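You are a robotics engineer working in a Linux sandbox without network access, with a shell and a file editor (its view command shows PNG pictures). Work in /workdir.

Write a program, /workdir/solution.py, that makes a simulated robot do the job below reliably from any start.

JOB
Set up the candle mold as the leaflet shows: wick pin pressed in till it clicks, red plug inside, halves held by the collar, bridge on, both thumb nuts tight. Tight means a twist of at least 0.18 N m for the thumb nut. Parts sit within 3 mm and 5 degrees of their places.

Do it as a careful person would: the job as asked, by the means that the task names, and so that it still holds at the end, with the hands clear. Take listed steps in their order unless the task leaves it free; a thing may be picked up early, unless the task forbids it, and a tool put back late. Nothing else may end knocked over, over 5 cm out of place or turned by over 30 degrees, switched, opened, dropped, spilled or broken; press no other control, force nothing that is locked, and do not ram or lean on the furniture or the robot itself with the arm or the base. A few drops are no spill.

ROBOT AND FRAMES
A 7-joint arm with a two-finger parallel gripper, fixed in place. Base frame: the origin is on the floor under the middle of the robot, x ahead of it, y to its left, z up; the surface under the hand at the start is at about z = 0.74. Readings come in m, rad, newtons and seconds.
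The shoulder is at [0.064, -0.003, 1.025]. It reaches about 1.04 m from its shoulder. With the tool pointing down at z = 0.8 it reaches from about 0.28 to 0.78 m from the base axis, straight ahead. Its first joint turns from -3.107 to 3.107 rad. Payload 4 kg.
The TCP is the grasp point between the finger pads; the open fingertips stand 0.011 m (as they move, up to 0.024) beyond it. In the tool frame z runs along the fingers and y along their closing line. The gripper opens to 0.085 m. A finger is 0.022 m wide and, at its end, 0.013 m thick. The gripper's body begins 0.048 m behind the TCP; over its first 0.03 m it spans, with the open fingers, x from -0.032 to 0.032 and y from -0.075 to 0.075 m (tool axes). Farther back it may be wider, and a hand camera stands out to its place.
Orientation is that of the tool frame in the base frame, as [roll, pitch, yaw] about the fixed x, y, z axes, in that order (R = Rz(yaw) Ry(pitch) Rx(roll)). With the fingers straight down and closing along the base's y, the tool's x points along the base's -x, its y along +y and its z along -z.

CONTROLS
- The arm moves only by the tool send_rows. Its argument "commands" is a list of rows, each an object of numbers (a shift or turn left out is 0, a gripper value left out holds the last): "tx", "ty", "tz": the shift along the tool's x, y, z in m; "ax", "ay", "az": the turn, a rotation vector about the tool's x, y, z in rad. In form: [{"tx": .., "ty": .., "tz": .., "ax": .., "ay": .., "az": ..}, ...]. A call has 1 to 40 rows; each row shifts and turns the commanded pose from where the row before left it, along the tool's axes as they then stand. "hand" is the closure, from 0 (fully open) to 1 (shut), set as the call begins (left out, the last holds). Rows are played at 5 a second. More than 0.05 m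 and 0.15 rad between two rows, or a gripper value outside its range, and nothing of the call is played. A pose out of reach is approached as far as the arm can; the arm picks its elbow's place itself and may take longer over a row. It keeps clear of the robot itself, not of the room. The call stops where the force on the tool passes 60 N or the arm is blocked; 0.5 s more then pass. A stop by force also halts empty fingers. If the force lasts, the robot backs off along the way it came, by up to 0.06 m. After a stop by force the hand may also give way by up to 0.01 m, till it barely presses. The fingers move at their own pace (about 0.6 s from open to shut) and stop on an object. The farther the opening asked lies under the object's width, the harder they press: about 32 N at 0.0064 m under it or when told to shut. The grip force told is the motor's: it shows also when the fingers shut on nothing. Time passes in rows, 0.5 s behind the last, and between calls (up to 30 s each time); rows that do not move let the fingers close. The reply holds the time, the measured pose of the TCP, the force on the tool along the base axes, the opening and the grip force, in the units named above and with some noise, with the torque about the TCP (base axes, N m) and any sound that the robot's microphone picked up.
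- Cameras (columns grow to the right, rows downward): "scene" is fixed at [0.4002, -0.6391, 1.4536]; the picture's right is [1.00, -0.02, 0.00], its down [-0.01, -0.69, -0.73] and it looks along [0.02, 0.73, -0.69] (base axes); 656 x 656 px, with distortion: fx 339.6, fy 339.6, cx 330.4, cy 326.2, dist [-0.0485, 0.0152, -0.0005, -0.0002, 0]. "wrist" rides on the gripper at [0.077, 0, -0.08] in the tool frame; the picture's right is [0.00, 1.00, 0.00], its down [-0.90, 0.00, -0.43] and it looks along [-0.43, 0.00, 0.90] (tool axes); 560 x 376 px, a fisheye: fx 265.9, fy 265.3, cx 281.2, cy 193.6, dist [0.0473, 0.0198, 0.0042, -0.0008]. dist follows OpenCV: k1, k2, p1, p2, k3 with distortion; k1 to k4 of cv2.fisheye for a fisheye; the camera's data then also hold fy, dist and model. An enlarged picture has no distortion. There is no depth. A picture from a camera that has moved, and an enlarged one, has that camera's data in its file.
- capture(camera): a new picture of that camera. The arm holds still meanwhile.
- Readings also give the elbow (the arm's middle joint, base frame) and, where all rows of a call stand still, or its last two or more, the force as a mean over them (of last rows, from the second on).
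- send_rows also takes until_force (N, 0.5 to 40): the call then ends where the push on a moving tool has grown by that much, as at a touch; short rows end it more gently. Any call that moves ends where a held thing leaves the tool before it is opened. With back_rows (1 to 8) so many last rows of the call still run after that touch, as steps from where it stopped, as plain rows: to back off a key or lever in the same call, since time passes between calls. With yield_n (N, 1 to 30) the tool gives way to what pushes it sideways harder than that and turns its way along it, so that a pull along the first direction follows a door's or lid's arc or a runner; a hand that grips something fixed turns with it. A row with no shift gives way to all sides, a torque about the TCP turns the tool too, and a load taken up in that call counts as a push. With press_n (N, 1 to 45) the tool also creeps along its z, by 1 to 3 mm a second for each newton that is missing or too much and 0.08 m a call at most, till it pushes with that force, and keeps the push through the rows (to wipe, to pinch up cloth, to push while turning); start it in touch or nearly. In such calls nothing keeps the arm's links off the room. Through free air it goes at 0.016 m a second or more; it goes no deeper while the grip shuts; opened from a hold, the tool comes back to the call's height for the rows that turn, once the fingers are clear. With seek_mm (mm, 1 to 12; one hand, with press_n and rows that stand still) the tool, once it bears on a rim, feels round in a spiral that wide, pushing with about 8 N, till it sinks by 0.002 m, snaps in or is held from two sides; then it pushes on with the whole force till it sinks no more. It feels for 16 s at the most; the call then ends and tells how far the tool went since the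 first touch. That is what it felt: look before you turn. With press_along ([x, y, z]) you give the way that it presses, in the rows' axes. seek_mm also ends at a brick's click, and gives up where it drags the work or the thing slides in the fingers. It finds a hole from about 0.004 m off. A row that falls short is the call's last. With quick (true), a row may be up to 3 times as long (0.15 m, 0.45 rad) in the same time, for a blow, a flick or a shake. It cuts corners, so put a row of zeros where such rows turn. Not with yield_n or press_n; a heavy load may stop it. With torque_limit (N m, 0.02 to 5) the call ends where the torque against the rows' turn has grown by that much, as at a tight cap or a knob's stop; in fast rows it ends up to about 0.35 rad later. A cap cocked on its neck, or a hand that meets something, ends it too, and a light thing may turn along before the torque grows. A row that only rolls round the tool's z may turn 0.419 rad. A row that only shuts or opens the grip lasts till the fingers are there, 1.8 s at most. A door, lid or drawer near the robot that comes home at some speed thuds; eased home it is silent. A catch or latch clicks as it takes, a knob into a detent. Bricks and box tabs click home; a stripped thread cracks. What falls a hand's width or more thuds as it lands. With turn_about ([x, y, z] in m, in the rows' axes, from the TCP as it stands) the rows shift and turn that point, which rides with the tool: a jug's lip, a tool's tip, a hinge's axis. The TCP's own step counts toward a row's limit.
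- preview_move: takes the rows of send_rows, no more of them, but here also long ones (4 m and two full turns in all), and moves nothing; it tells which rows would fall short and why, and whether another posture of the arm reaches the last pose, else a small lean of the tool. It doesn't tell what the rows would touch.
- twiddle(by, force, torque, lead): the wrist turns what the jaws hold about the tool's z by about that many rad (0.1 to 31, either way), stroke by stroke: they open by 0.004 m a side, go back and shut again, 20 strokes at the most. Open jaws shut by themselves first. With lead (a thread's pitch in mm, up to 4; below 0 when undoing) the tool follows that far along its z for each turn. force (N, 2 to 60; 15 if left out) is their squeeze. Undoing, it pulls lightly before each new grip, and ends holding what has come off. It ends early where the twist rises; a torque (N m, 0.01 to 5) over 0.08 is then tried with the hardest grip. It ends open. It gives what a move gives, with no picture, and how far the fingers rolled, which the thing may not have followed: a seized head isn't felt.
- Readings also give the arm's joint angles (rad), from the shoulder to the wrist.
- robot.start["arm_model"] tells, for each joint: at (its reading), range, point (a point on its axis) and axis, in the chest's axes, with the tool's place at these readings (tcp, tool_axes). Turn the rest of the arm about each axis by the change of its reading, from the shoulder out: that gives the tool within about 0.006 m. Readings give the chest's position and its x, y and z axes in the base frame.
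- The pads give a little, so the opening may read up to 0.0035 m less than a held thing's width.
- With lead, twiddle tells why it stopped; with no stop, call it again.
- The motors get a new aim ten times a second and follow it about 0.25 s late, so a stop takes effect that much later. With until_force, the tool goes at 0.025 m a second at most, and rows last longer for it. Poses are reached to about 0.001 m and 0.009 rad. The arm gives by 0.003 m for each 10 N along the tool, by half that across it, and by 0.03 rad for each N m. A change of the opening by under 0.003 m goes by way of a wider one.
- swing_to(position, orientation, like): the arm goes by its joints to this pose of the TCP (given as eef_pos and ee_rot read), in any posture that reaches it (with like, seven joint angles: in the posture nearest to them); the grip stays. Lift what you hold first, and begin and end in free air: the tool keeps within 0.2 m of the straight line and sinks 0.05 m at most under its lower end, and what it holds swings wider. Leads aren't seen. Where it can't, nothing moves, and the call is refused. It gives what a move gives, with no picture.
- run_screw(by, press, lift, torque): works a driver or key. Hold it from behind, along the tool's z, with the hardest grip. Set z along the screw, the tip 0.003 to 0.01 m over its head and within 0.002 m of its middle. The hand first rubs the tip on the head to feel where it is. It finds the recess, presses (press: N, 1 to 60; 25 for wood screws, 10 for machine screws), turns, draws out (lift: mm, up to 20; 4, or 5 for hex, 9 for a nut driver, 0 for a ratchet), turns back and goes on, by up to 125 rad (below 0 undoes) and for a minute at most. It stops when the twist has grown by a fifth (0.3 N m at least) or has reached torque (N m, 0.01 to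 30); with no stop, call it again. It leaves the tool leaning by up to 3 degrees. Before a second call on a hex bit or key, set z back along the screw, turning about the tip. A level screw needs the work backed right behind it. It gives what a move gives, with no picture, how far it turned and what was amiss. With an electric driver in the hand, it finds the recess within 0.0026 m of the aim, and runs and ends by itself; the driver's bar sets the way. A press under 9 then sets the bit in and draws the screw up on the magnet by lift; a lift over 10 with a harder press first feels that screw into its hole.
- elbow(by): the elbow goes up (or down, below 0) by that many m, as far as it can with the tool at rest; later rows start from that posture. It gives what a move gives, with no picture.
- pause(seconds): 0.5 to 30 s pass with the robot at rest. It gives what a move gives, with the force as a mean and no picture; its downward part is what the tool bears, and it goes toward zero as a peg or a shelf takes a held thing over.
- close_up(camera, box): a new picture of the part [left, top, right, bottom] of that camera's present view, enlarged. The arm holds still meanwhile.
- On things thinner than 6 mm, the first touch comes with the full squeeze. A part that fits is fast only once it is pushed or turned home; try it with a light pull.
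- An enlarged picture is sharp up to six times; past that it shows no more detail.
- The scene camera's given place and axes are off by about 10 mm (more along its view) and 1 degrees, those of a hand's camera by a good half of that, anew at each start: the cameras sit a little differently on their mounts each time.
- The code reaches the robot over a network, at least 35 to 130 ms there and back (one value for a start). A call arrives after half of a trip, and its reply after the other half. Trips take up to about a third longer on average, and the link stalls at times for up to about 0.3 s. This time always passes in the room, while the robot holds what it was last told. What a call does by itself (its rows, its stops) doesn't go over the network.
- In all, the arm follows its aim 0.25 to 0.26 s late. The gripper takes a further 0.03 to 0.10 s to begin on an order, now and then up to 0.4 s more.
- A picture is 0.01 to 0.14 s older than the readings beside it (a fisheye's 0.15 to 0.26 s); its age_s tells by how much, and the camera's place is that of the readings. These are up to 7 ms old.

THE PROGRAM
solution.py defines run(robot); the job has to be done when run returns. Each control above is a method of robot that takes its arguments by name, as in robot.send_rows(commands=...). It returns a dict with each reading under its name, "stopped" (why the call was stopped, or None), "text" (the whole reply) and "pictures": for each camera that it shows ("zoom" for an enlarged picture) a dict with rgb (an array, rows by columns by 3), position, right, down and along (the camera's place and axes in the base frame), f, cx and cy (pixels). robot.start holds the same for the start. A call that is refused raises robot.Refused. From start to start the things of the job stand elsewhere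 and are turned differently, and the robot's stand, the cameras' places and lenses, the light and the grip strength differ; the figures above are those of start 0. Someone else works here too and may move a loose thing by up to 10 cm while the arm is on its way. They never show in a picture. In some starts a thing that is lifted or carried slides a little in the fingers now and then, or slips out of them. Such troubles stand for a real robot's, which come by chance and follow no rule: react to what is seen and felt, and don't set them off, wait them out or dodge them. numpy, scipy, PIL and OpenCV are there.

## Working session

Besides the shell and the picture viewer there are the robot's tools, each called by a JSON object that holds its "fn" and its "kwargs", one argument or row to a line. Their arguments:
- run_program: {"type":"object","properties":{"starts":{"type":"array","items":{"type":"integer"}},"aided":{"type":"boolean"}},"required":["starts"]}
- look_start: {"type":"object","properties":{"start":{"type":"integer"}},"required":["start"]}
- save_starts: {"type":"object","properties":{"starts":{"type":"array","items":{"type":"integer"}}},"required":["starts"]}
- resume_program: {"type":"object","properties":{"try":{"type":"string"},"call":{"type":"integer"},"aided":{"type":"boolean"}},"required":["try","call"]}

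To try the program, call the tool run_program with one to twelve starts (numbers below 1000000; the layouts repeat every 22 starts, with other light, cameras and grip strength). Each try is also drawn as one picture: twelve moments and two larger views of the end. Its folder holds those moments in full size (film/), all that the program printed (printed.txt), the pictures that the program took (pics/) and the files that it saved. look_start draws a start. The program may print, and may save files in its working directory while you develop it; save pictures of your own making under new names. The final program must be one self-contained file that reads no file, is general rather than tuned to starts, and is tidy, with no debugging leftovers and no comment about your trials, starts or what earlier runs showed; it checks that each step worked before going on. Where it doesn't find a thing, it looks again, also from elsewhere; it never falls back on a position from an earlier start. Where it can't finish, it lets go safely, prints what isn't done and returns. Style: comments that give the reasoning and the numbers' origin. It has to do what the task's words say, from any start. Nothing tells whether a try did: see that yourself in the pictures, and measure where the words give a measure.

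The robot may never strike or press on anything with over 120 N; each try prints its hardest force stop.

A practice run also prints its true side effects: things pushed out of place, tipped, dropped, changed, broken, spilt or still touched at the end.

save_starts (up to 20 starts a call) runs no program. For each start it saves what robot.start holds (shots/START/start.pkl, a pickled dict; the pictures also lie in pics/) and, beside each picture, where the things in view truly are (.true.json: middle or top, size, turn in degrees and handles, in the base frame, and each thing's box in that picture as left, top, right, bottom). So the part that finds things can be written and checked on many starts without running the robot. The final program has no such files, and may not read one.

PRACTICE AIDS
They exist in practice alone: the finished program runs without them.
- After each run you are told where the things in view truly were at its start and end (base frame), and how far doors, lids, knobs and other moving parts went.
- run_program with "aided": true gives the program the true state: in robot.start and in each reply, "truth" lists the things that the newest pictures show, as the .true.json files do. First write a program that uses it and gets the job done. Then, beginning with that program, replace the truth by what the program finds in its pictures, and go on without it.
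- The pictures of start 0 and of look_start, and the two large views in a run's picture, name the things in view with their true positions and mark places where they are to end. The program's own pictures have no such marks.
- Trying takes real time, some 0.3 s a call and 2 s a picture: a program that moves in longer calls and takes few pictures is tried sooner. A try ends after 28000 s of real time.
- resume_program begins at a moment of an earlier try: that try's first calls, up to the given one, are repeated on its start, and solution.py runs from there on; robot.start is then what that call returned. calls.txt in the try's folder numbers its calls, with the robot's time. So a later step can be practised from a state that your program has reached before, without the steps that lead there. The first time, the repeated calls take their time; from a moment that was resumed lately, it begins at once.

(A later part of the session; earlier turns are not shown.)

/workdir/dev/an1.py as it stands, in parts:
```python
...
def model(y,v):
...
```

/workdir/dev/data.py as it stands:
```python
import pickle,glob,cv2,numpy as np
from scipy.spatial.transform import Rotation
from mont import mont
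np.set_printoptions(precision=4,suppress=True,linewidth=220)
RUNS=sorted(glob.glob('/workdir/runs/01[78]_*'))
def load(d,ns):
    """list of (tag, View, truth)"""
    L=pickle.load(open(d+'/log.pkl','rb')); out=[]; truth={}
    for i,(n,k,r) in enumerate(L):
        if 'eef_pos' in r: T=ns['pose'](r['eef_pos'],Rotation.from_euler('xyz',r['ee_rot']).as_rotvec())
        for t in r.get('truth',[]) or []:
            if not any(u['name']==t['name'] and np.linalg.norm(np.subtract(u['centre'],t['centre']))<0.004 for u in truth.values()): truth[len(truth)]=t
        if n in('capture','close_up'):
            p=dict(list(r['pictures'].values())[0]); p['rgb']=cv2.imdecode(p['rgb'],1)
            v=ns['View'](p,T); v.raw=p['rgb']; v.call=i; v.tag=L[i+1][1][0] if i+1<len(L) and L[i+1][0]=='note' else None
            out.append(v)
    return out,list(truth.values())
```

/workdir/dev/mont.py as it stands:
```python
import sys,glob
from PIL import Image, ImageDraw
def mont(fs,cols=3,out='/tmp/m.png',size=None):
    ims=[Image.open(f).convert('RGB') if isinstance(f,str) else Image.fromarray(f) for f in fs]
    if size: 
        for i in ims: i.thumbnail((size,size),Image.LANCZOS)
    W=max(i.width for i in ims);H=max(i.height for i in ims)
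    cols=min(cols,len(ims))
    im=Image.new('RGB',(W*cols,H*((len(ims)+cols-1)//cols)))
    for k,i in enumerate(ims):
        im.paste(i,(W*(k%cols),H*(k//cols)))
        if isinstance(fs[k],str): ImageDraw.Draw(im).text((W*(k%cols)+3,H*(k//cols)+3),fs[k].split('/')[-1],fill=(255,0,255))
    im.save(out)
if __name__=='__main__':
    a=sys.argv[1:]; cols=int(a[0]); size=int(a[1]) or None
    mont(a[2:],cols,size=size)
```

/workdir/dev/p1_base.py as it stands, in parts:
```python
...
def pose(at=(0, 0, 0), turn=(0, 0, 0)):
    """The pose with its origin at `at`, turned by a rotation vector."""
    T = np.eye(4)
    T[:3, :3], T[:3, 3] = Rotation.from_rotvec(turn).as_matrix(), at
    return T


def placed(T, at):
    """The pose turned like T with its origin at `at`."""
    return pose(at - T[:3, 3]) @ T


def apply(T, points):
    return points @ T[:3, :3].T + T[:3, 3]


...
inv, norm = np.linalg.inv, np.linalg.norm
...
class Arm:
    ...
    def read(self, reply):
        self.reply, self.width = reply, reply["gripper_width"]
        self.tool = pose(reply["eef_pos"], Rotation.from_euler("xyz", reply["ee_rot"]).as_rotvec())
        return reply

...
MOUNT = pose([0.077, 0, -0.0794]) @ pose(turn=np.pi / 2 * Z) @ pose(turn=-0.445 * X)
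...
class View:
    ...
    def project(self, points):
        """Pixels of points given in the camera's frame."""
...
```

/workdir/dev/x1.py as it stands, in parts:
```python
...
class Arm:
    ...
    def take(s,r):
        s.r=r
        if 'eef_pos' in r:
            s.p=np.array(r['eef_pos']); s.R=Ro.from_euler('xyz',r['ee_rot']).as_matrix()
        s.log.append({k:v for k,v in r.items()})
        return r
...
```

View /tmp/m.png

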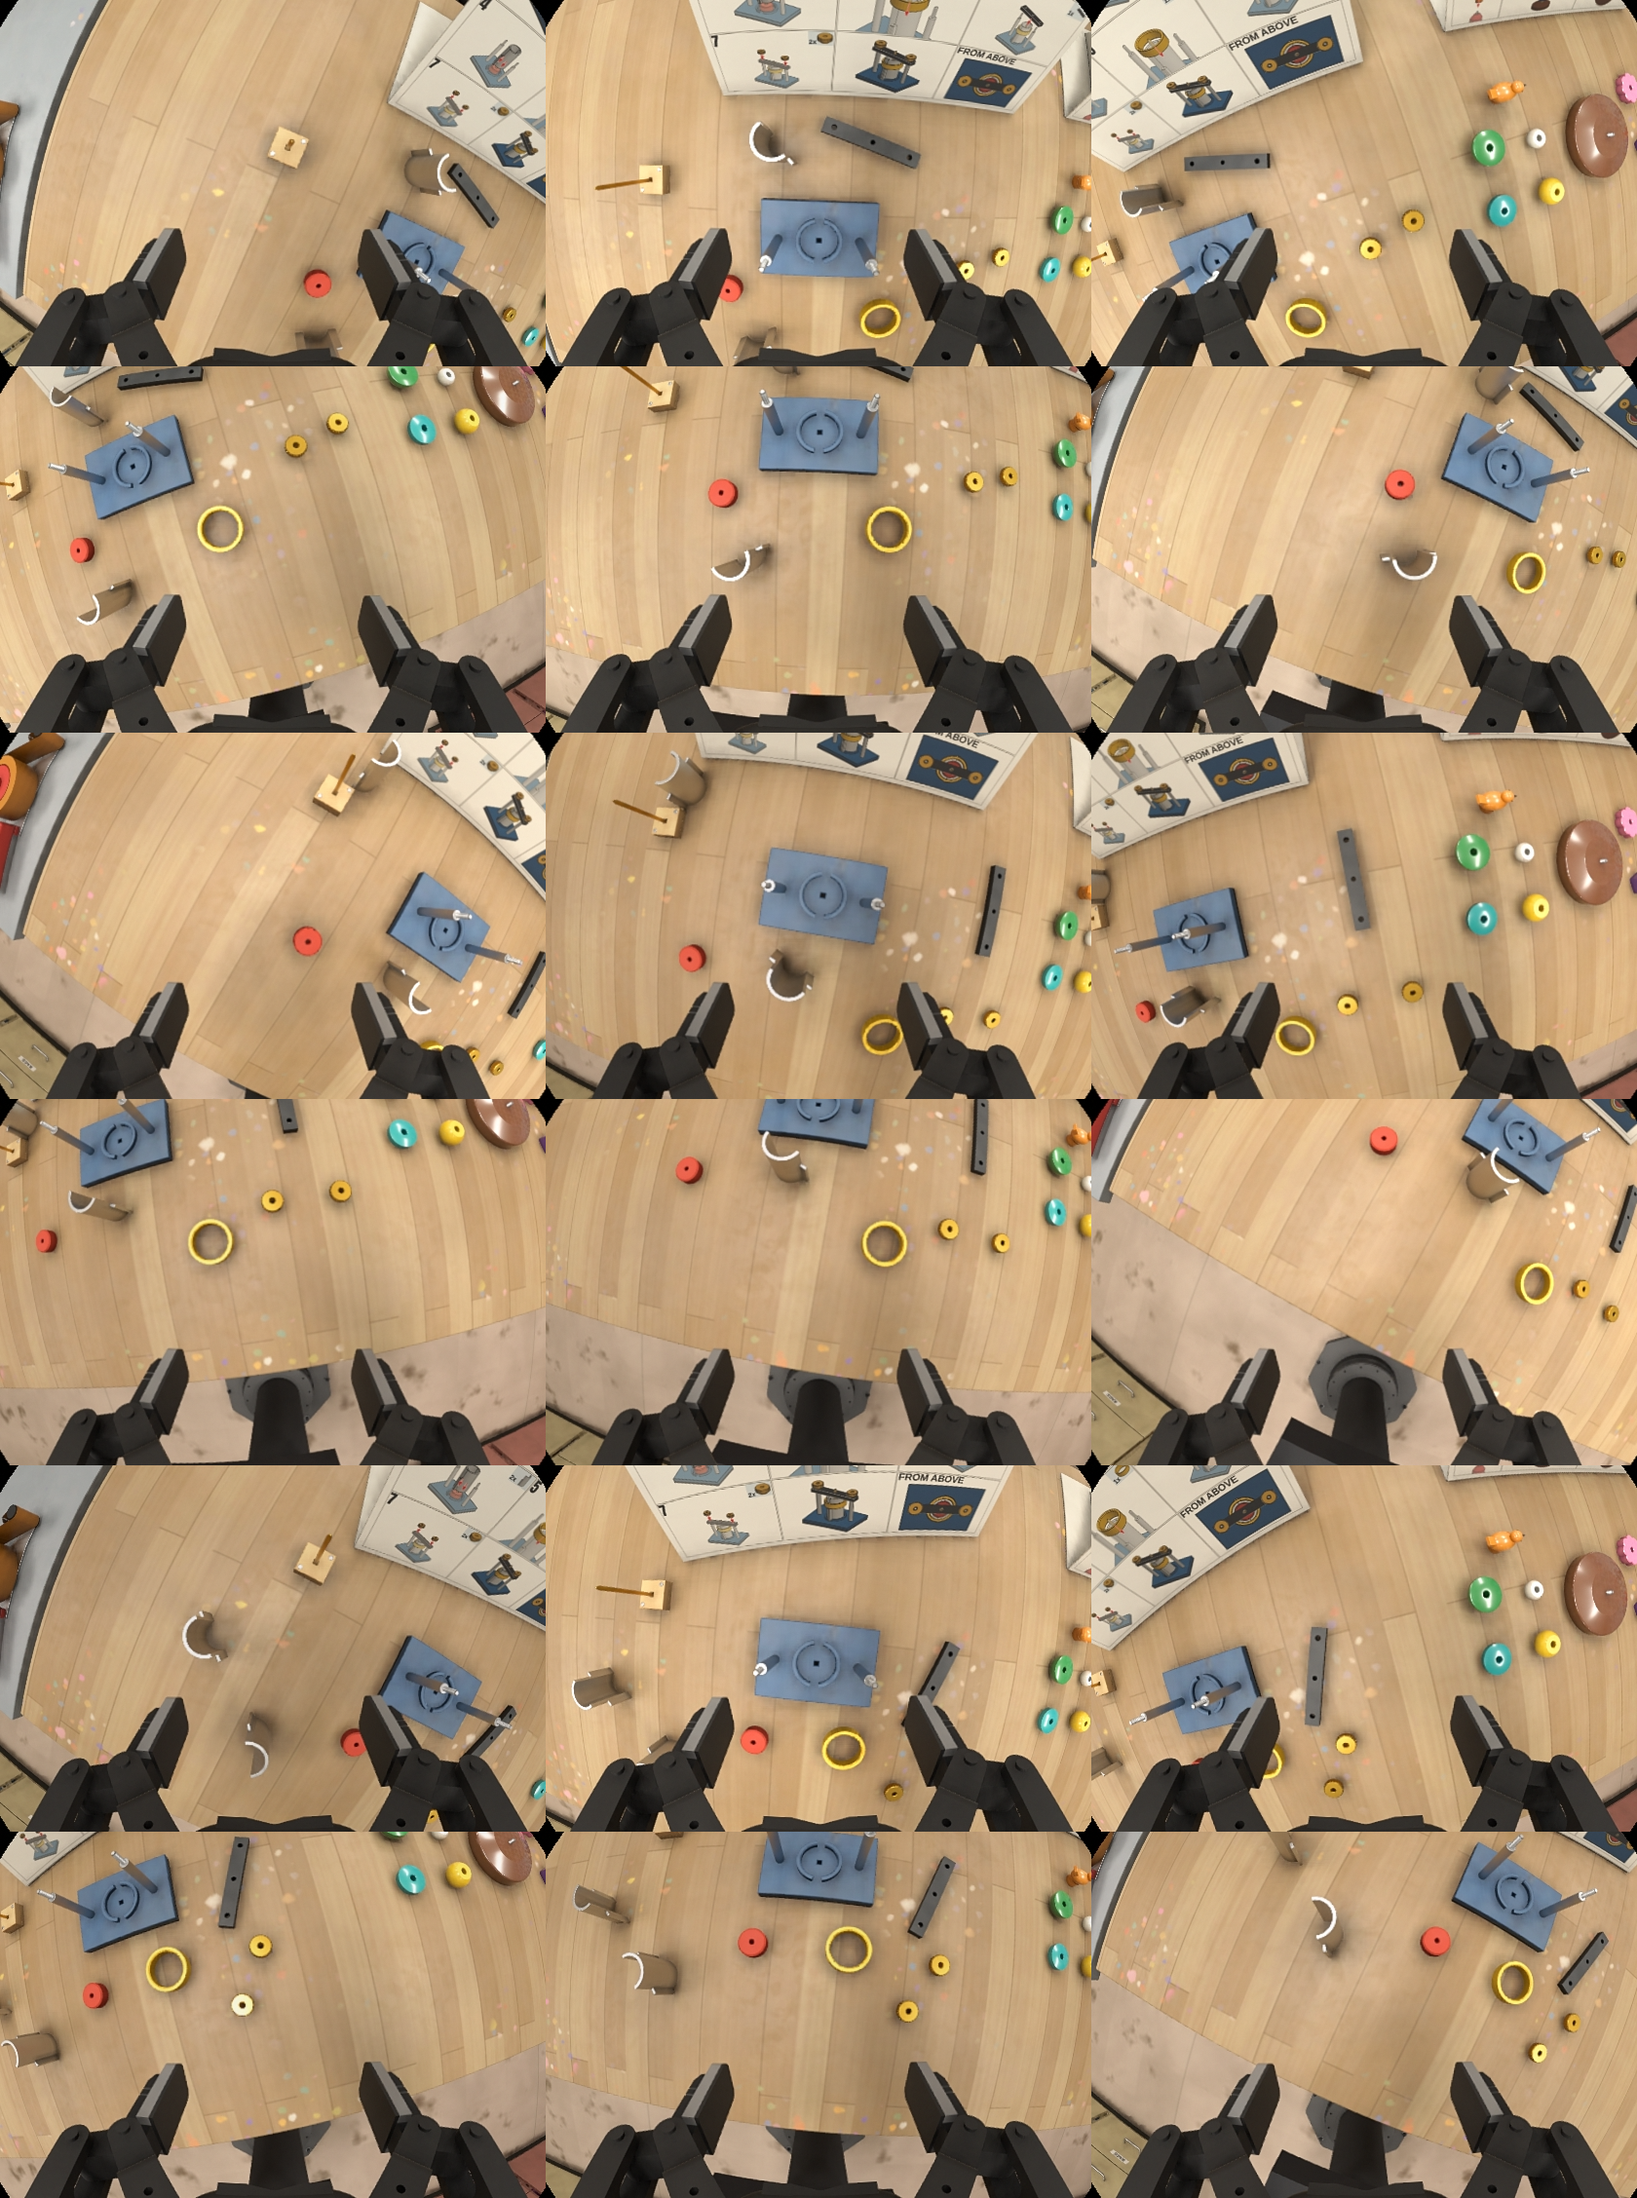

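```bash
cd /workdir/dev; cat > p2_fit.py <<'EOF'


# ---------------------------------------------------------------- outlines and their fit
# An outline is an array with a row for each point: place, direction (the inside lies to its
# left, seen from above) and the RGB weights that are higher inside than outside.

BLUE, RED, YELLOW, WHITE = (-1, 0, 1), (1, -1, 0), (0, 1, -1), (-0.4, 0, 1)
DARK, ANY = (-0.7, -0.3, 0), (0, 0, 0)


def arc(radius, z, colour, at=(0, 0), span=np.pi, count=40):
    """A level arc that reaches `span` to either side of +x; a radius below 0 makes it a hole."""
    a = span * ((np.arange(count) + 0.5) * 2 / count - 1)
    out = np.c_[np.cos(a), np.sin(a), 0 * a]
    return np.c_[np.r_[at, z] + abs(radius) * out, np.sign(radius) * np.cross(Z, out),
                 np.tile(colour, (count, 1))]


def line(a, b, colour, count):
    t = (np.arange(count)[:, None] + 0.5) / count
    along = np.subtract(b, a)
    return np.c_[a + t * along, np.tile([*along / norm(along), *colour], (count, 1))]


def box(x0, x1, y0, y1, z, colour, spacing):
    corners = np.array([(x0, y0, z), (x1, y0, z), (x1, y1, z), (x0, y1, z), (x0, y0, z)])
    return np.vstack([line(a, b, colour, int(norm(b - a) / spacing) + 2)
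                      for a, b in zip(corners, corners[1:])])


def far(edges, eye, side=1):
    """The edges whose wall faces away from the eye: they stand against the background."""
    wall = np.cross(edges[:, 3:6], Z)
    return edges[side * ((eye - edges[:, :3]) * wall).sum(1) < 0]


def match(view, seen, edges, reach):
    """For an outline at pose `seen` in the camera's frame: the strongest edge across each point.

    Gives the points that have one, its pixel, its normal scaled to metres per pixel, and how
    many points lie in the picture at all.
    """
    points = apply(seen, edges[:, :3])
    pixel = view.project(points)
    inside = ((pixel > 2) & (pixel < np.array(view.rgb.shape[1::-1]) - 3)).all(1)
    if not inside.any():
        return np.zeros((0, 3)), np.zeros((0, 2)), np.zeros((0, 2)), 0
    edges, points, pixel = edges[inside], points[inside], pixel[inside]
    along = view.project(apply(seen, edges[:, :3] + 1e-4 * edges[:, 3:6])) - pixel
    normal = np.c_[-along[:, 1], along[:, 0]] / norm(along, axis=1, keepdims=True)
    scale = points[:, 2:] / view.focal[0]
    limit = max(2.5, reach / np.median(scale))
    steps = np.arange(-limit - 1.5, limit + 1.6, 0.5)
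    probe = (pixel[:, None] + steps[:, None] * normal[:, None]).astype(np.float32)
    profile = cv2.remap(view.rgb, probe, None, cv2.INTER_CUBIC, borderMode=cv2.BORDER_REPLICATE)
    change = profile[:, :-4] - profile[:, 4:]
    weights = edges[:, None, 6:]
    strength = np.where(weights.any(2), (change * weights).sum(2), norm(change, axis=2) / 2)
    best, each = strength[:, 1:-1].argmax(1) + 1, np.arange(len(edges))
    before, peak, after = (strength[each, best + k] for k in (-1, 0, 1))
    offset = steps[best + 2] + 0.25 * (before - after) / np.minimum(before - 2 * peak + after, -1e-6)
    good = (peak > 5) & (peak >= before) & (peak >= after)    # the grain is 2 to 3 grey levels
    found = pixel + offset[:, None] * normal
    return edges[good, :3], found[good], (normal * scale)[good], len(edges)


def fit(views, outline, model, spread, reaches):
    """Fits parameters, of the given prior spread about 0, so that an outline meets the pictures.

    model(parameters, view) is the outline's pose in that camera's frame. Each round looks for
    edges within the next of the `reaches`. Gives the parameters and the share of the outline
    that ends within 0.3 mm of an edge.
    """
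    free, values = np.flatnonzero(spread), np.zeros(len(spread))
    for reach in reaches:
        poses = [model(values, view) for view in views]
        matches = [match(view, seen, outline(inv(seen)[:3, 3]), reach)
                   for view, seen in zip(views, poses)]

        def gaps(guess):
            values[free] = guess * np.take(spread, free)
            return np.concatenate([
                ((view.project(apply(model(values, view), points)) - found) * normal).sum(1)
                for view, (points, found, normal, _) in zip(views, matches)])

        def cost(guess):
            # Cauchy's loss lets stray edges go; neighbours err alike, so 4 points count as one.
            gap = gaps(guess) / (reach / 5)
            return np.r_[guess, np.sign(gap) * np.sqrt(np.log1p(gap**2)) * reach / 5 / 0.0002]

        best = least_squares(cost, values[free] / np.take(spread, free), max_nfev=12).x
        share = (abs(gaps(best)) < 0.0003).sum() / max(sum(m[3] for m in matches), 1)
    return values, share
EOF
cat > t4.py <<'EOF'
from data import *
import sys,time
exec(open('p1_base.py').read()); exec(open('p2_fit.py').read())
def plate(eye): return far(box(-.05,.05,-.075,.075,0,BLUE,0.004),eye)
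def foot(eye):
    return np.vstack([plate(eye),box(-.0032,.0032,-.0032,.0032,0,DARK,0.002),*[arc(r,z,ANY,(0,y),count=14) for y in(-.052,.052) for r,z in((0.00197,.1025),(0.0056,0.080))]])
res={}
for d in RUNS:
  V,T=load(d,globals()); C=[v for v in V if v.tag=='calib']; F=np.array([t['centre'] for t in T if t['name']=='mold foot'][0]); F[2]=0.756
  for mode in ('eef','cam'):
    off=np.median([(v.reported-v.tool@MOUNT)[:3,3] for v in V],0)
    def cam(x,v):
        A=v.tool@MOUNT if mode=='eef' else pose(-off)@v.reported
        return placed(pose(turn=x[10:13])@A,A[:3,3])@pose(x[4:7],x[7:10])
    t0=time.time(); x0=np.zeros(13); F0=F+[0.008,-0.008,0]
    m=lambda x,v: inv(cam(x+x0,v))@pose(F0+(x+x0)[:3],(x+x0)[3]*Z)
    x,s=fit(C,plate,m,[.02,.02,.003,.1]+[.008]*3+[.012]*3+[0]*3,[.025,.012,.005,.002]); x0=x0+x
    x,s=fit(C,foot,m,[.02,.02,.003,.1]+[.008]*3+[.012]*3+[.002]*3,[.002,.0012,.0008,.0006]); x=x0+x
    print(d[14:],mode,'%.2f'%s,((F0+x[:3]-F)*1e3).round(1),(x[3:]*1e3).round(1),(off*1e3).round(1),'%.1fs'%(time.time()-t0))
    res[d,mode]=(x,off,F0)
pickle.dump(res,open('calib.pkl','wb'))
EOF
python3 t4.py
```

```text
017_start1 eef 0.82 [ 0.2 -0.5 -1. ] [ 0.   3.2  4.1 -9.8  9.   3.6 -5.2 -0.8  0.6 -3.5] [-0.7  0.1 -0.2] 0.8s
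017_start1 cam 0.88 [ 0.5 -0.4 -1.2] [-2.5  3.4  3.9 -9.7  9.2  2.2 -0.9 -0.8 -0.2 -0.6] [-0.7  0.1 -0.2] 0.6s
017_start12 eef 0.85 [ 0.  -0.4 -0.5] [-1.1  0.   4.7 -4.9  6.4  6.6 -4.4 -0.3  0.2  0.3] [ 0.2  0.5 -0.1] 0.6s
017_start12 cam 0.89 [ 0.5 -0.2 -1. ] [ 0.9 -0.2  4.3 -4.4  5.6  8.  -4.8  2.6 -0.4  1.4] [ 0.2  0.5 -0.1] 0.6s
017_start4 eef 0.86 [ 0.2 -0.2 -0.4] [  2.5   3.9  -6.9 -11.    4.   -9.7   1.4   0.5  -0.6  -1.4] [0.1 0.2 0.1] 0.5s
017_start4 cam 0.87 [ 0.4 -0.1 -1.4] [ -0.1   4.   -7.3  -9.9   4.6 -10.3   3.4   0.6  -0.5  -0.1] [0.1 0.2 0.1] 0.6s
017_start7 eef 0.75 [ 0.1 -0.3 -0.2] [-1.5 -0.3  1.2 -0.9 -7.9  2.5 12.  -0.4 -0.5 -0.5] [-0.5  0.  -0. ] 0.6s
017_start7 cam 0.83 [ 0.2  0.  -1.2] [ 2.7 -0.6  0.6 -0.  -8.1  4.8  7.7 -0.2  0.7  0.3] [-0.5  0.  -0. ] 0.7s
018_start22 eef 0.87 [ 0.1 -0.5 -0.7] [-2.2  2.   5.6 -6.1  4.5 -3.9 -6.  -0.5  0.1 -3.1] [ 0.   0.5 -0.2] 0.4s
018_start22 cam 0.87 [ 0.4 -0.5 -1.1] [-2.5  2.   5.4 -5.7  3.7 -5.5 -3.7 -0.3 -0.7 -0.8] [ 0.   0.5 -0.2] 0.4s
018_start24 eef 0.87 [ 0.2 -0.2 -0.6] [ 2.   3.8  0.8 -6.7 -4.3  2.1 -7.3  0.3 -0.3 -0.7] [-0.6 -0.3 -0. ] 0.5s
018_start24 cam 0.88 [ 0.4 -0.3 -1.4] [-0.9  4.   0.3 -5.8 -5.1  0.8 -5.7  0.6  0.1 -1.7] [-0.6 -0.3 -0. ] 0.5s
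018_start25 eef 0.77 [ 2.4  0.3 -8.7] [ 5.   0.7 -5.2  0.7  3.5  7.7 -3.7  0.4  1.5  0.9] [-0.7 -0.1 -0.1] 0.5s
018_start25 cam 0.82 [ 1.9  0.3 -6.7] [ 6.8  1.2 -4.  -0.8  2.4  6.4 -3.1  0.6  2.3  3.9] [-0.7 -0.1 -0.1] 0.5s
018_start27 eef 0.86 [ 0.2  0.  -0.7] [ 2.8  1.5  5.2 11.3 -5.5  3.4  1.5  1.1 -0.3  0.1] [-0.2  0.6 -0.2] 0.5s
018_start27 cam 0.90 [ 0.3 -0.2 -1.1] [ 0.7  1.8  5.1 11.7 -5.6  2.3  3.5 -0.1 -0.4  0.4] [-0.2  0.6 -0.2] 0.4s
018_start28 eef 0.86 [ 0.  -0.4 -0.1] [-1.9 -4.4  2.4  2.  -5.7  3.5 -1.8 -0.7 -0.4 -1.4] [-0.1 -0.7 -0.1] 0.4s
018_start28 cam 0.85 [ 0.3 -0.1 -1.2] [-0.1 -4.6  1.8  2.8 -6.3  4.  -2.7 -0.1 -0.9 -2.8] [-0.1 -0.7 -0.1] 0.5s
018_start30 eef 0.84 [ 0.1 -0.1 -0.7] [ 0.4 -0.1  2.9 -5.4  1.8  3.6  9.3  0.5  0.1  1.5] [ 0.5  0.  -0.1] 0.4s
018_start30 cam 0.85 [ 0.2 -0.1 -0.9] [ 1.6 -0.1  2.5 -5.2  1.1  4.1  7.5  2.  -1.5 -0.9] [ 0.5  0.  -0.1] 0.5s
018_start31 eef 0.89 [ 0.4 -0.5 -0.6] [-2.4 -1.9  0.1 -0.8  4.8  5.1  1.4 -0.1 -1.  -1.5] [-0.2 -0.4  0. ] 0.4s
018_start31 cam 0.87 [ 0.4 -0.6 -1.1] [-2.2 -2.   0.  -0.2  5.   5.5  1.9  0.4 -1.3 -0. ] [-0.2 -0.4  0. ] 0.5s
018_start32 eef 0.77 [-0.1  0.1 -0.2] [  6.5  -6.   -5.3  -4.2   3.3   2.  -18.2   1.4  -0.3   2.6] [ 0.5 -0.1  0. ] 0.5s
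018_start32 cam 0.79 [ 0.2  0.  -1.8] [  2.4  -5.7  -6.1  -2.7   2.9   0.9 -15.2   0.5  -0.    1.8] [ 0.5 -0.1  0. ] 0.6s
018_start33 eef 0.88 [ 0.1  0.1 -0.7] [-1.  -2.2  3.6  3.4 -1.7 -3.1 -1.4  0.7 -0.5 -0.5] [ 0.1 -0.4  0.1] 0.5s
018_start33 cam 0.90 [ 0.4 -0.1 -1.2] [-2.3 -1.9  3.2  3.8 -1.9 -4.  -0.4  0.1 -1.  -1.1] [ 0.1 -0.4  0.1] 0.4s
018_start35 eef 0.85 [ 0.1 -0.2 -0.5] [ 0.5  2.1 -1.8 -7.8  0.2  4.8 -4.6  0.3 -0.7 -0.1] [ 0.3  0.4 -0.1] 0.5s
018_start35 cam 0.86 [ 0.3 -0.  -1.3] [ 1.7  1.9 -2.1 -7.   0.6  4.9 -4.8 -0.4 -1.9  2.3] [ 0.3  0.4 -0.1] 0.5s
018_start36 eef 0.90 [ 0.3 -0.3 -0.3] [ 0.8 -3.5 -1.4  3.2 -7.1 -6.4  1.6  0.2 -1.2  2.9] [-0.2 -0.5  0. ] 0.4s
018_start36 cam 0.90 [ 0.3  0.  -0.8] [ 1.  -3.6 -1.6  3.8 -7.5 -4.9 -1.5  0.5 -1.6  0.6] [-0.2 -0.5  0. ] 0.6s
018_start37 eef 0.89 [-0.  -0.5 -0.1] [-0.4  1.4  1.6  0.7 -0.7  0.7  1.4 -0.7 -0.3  1. ] [-0.1 -0.7 -0.2] 0.4s
018_start37 cam 0.86 [ 0.5 -0.6 -0.9] [-3.2  1.6  1.1  1.4 -0.7 -0.3  2.9 -0.3 -1.6  0.5] [-0.1 -0.7 -0.2] 0.8s
```

```bash
cd /workdir; ls; ls dev runs; cat dev/p1_base.py
```

```text
dev
pics
runs
shots
solution.py
start0
dev:
an1.py
an2.py
ba1.py
ba2.py
c1.py
calib.pkl
data.py
devlog.py
e1.py
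e10.py
e11.py
e12.py
e2.py
e3.py
e4.py
e5.py
e6.py
e7.py
e8.py
e9.py
last.sh
lay.py
meas.py
mont.py
p1_base.py
p2_fit.py
t1.py
t2.py
t3.py
t4.py
vis0.py
x0.py
x005_cam.pkl
x005_eef.pkl
x1.py

runs:
003_start4
004_start2
005_start2
006_start2
007_start2
008_start2
009_start2
010_start2
011_start2
012_start2
013_start2
014_start2
015_start2
016_start2
017_start1
017_start12
017_start4
017_start7
018_start22
018_start24
018_start25
018_start27
018_start28
018_start30
018_start31
018_start32
018_start33
018_start35
018_start36
018_start37
"""Sets up the candle mold: pin, plug, two halves, collar, bridge, two thumb nuts."""
import cv2
import numpy as np
from scipy.optimize import least_squares
from scipy.spatial.transform import Rotation

X, Y, Z = np.eye(3)


# ---------------------------------------------------------------- poses (4 x 4)

def pose(at=(0, 0, 0), turn=(0, 0, 0)):
    """The pose with its origin at `at`, turned by a rotation vector."""
    T = np.eye(4)
    T[:3, :3], T[:3, 3] = Rotation.from_rotvec(turn).as_matrix(), at
    return T


def placed(T, at):
    """The pose turned like T with its origin at `at`."""
    return pose(at - T[:3, 3]) @ T


def apply(T, points):
    return points @ T[:3, :3].T + T[:3, 3]


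def rotvec(T):
    return Rotation.from_matrix(T[:3, :3]).as_rotvec()


inv, norm = np.linalg.inv, np.linalg.norm


def hand(yaw, tilt=0.0):
    """Fingers down with the camera towards `yaw`; a tilt leans their tips that way too."""
    return pose(turn=yaw * Z) @ pose(turn=np.pi * X) @ pose(turn=tilt * Y)


def heading(T):
    """The yaw of a hand pose, read off its closing line, which a tilt leaves alone."""
    return np.arctan2(T[0, 1], -T[1, 1])


def wrap(angle):
    return (angle + np.pi) % (2 * np.pi) - np.pi


# ---------------------------------------------------------------- the arm

# From the arm model: first axis at shoulder height; upper arm, forearm, wrist to TCP.
SHOULDER, UPPER, FORE, WRIST = np.array([0.06, 0.0, 1.025]), 0.4208, 0.3144, 0.3095
REACH = 0.728           # the stretched arm's 0.735 m, less a slightly bent elbow
OPEN = 0.085


def azimuth(point):
    return np.arctan2(point[1], point[0] - SHOULDER[0])


def posture(T):
    """Shoulder-to-wrist span, bend of the wrist and last joint for a pose, elbow up."""
    wrist = T[:3, 3] - WRIST * T[:3, 2]
    span, az = norm(wrist - SHOULDER), azimuth(wrist)
    elbow = np.arccos(np.clip((span**2 - UPPER**2 - FORE**2) / (2 * UPPER * FORE), -1, 1))
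    rise = np.arcsin((wrist - SHOULDER)[2] / span) - np.arctan2(
        UPPER * np.sin(elbow), FORE + UPPER * np.cos(elbow))
    forearm = np.array([np.cos(rise) * np.cos(az), np.cos(rise) * np.sin(az), np.sin(rise)])
    hinge = np.cross(forearm, T[:3, 2])
    bend = np.arccos(forearm @ T[:3, 2]) * np.sign(hinge @ [-np.sin(az), np.cos(az), 0])
    return span, bend, np.arctan2(hinge @ T[:3, 0], -hinge @ T[:3, 1])


def reachable(T):
    """Within reach, the wrist bent clear of its flip, the joints short of their stops."""
    span, bend, roll = posture(T)
    return 0.27 < span < REACH and 0.3 < bend < 2.0 and abs(roll) < 2.85


def drawn_in(T):
    """T, moved towards the robot as far as it lies out of reach."""
    arm = T[:3, 3] - WRIST * T[:3, 2] - SHOULDER
    over = norm(arm[:2]) - np.sqrt((REACH - 0.002)**2 - arm[2]**2)
    return pose(-max(over, 0) * arm * [1, 1, 0] / norm(arm[:2])) @ T


def fingertip(width):
    """How far the tips stand beyond the TCP: they swing on links 57.5 mm long."""
    return -0.033 + np.sqrt(0.0575**2 - (width / 2 - 0.0057)**2)


class Arm:
    def __init__(self, robot):
        self.robot = robot
        self.read(robot.start if "eef_pos" in robot.start else robot.pause(seconds=0.5))

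    def read(self, reply):
        self.reply, self.width = reply, reply["gripper_width"]
        self.tool = pose(reply["eef_pos"], Rotation.from_euler("xyz", reply["ee_rot"]).as_rotvec())
        return reply

    def go(self, *way, step=0.04, still=0, **options):
        """Straight lines through the poses; `still` rows of rest follow. Tells why it stopped."""
        rows, now = [], self.tool
        for goal in way:
            shift, turn = goal[:3, 3] - now[:3, 3], rotvec(inv(now) @ goal)
            count = int(max(norm(shift) / step, norm(turn) / 0.14)) + 1
            for _ in range(count):
                row = [*(shift / count @ now[:3, :3]), *(turn / count)]
                rows.append(dict(zip(("tx", "ty", "tz", "ax", "ay", "az"), map(float, row))))
                now = now @ pose(row[:3], row[3:])
        rows += [{"tx": 0.0}] * still
        for first in range(0, len(rows), 40):
            if self.read(self.robot.send_rows(commands=rows[first:first + 40], **options))["stopped"]:
                return self.reply["stopped"]
        return None

    def sweep(self, start, goal):
        """Poses from start to goal that turn the way which keeps the last joint off its stop."""
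        wanted = (posture(goal)[2] - self.reply["joint angles"][6]
                  + azimuth(goal[:3, 3]) - azimuth(start[:3, 3]))
        swing = wanted + wrap(heading(goal) - heading(start) - wanted)
        rest = rotvec(inv(start) @ pose(turn=-swing * Z) @ goal)
        shift = goal[:3, 3] - start[:3, 3]
        count = int(max(norm(shift) / 0.04, (abs(swing) + norm(rest)) / 0.135)) + 1
        return [drawn_in(placed(pose(turn=t * swing * Z) @ start @ pose(turn=t * rest),
                                start[:3, 3] + t * shift))
                for t in np.arange(1, count + 1) / count]

    def grip(self, width):
        self.go(still=3, hand=closure(width))


def closure(width):
    return float(np.clip(1 - width / OPEN, 0, 1))


# ---------------------------------------------------------------- the hand's camera

MOUNT = pose([0.077, 0, -0.0794]) @ pose(turn=np.pi / 2 * Z) @ pose(turn=-0.445 * X)


def looking_at(point, distance, yaw, tilt):
    """The hand pose that shows a point 0.15 rad above the picture's middle, clear of the fingers."""
    T = hand(yaw, tilt)
    return placed(T, point - apply(T @ MOUNT, distance * np.array([0, -0.149, 0.989])))


class View:
    """One picture, with the camera's pose as reported and the tool's pose at that moment."""

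    def __init__(self, picture, tool):
        self.rgb = cv2.GaussianBlur(picture["rgb"].astype(np.float32), (0, 0), 0.8)
        axes = np.array([picture[k] for k in ("right", "down", "along")]).T
        self.reported = pose(picture["position"], Rotation.from_matrix(axes).as_rotvec())
        self.tool, self.fisheye = tool, picture.get("dist")
        self.focal = np.array([picture["f"], picture.get("fy", picture["f"])])
        self.middle = np.array([picture["cx"], picture["cy"]])

    def project(self, points):
        """Pixels of points given in the camera's frame."""
        flat = points[..., :2] / np.maximum(points[..., 2:], 1e-3)
        if self.fisheye is not None:
            r = norm(flat, axis=-1, keepdims=True) + 1e-9
            angle = np.arctan(r)
            flat = flat / r * angle * np.polyval([*self.fisheye[::-1], 1], angle**2)
        return self.middle + self.focal * flat
```

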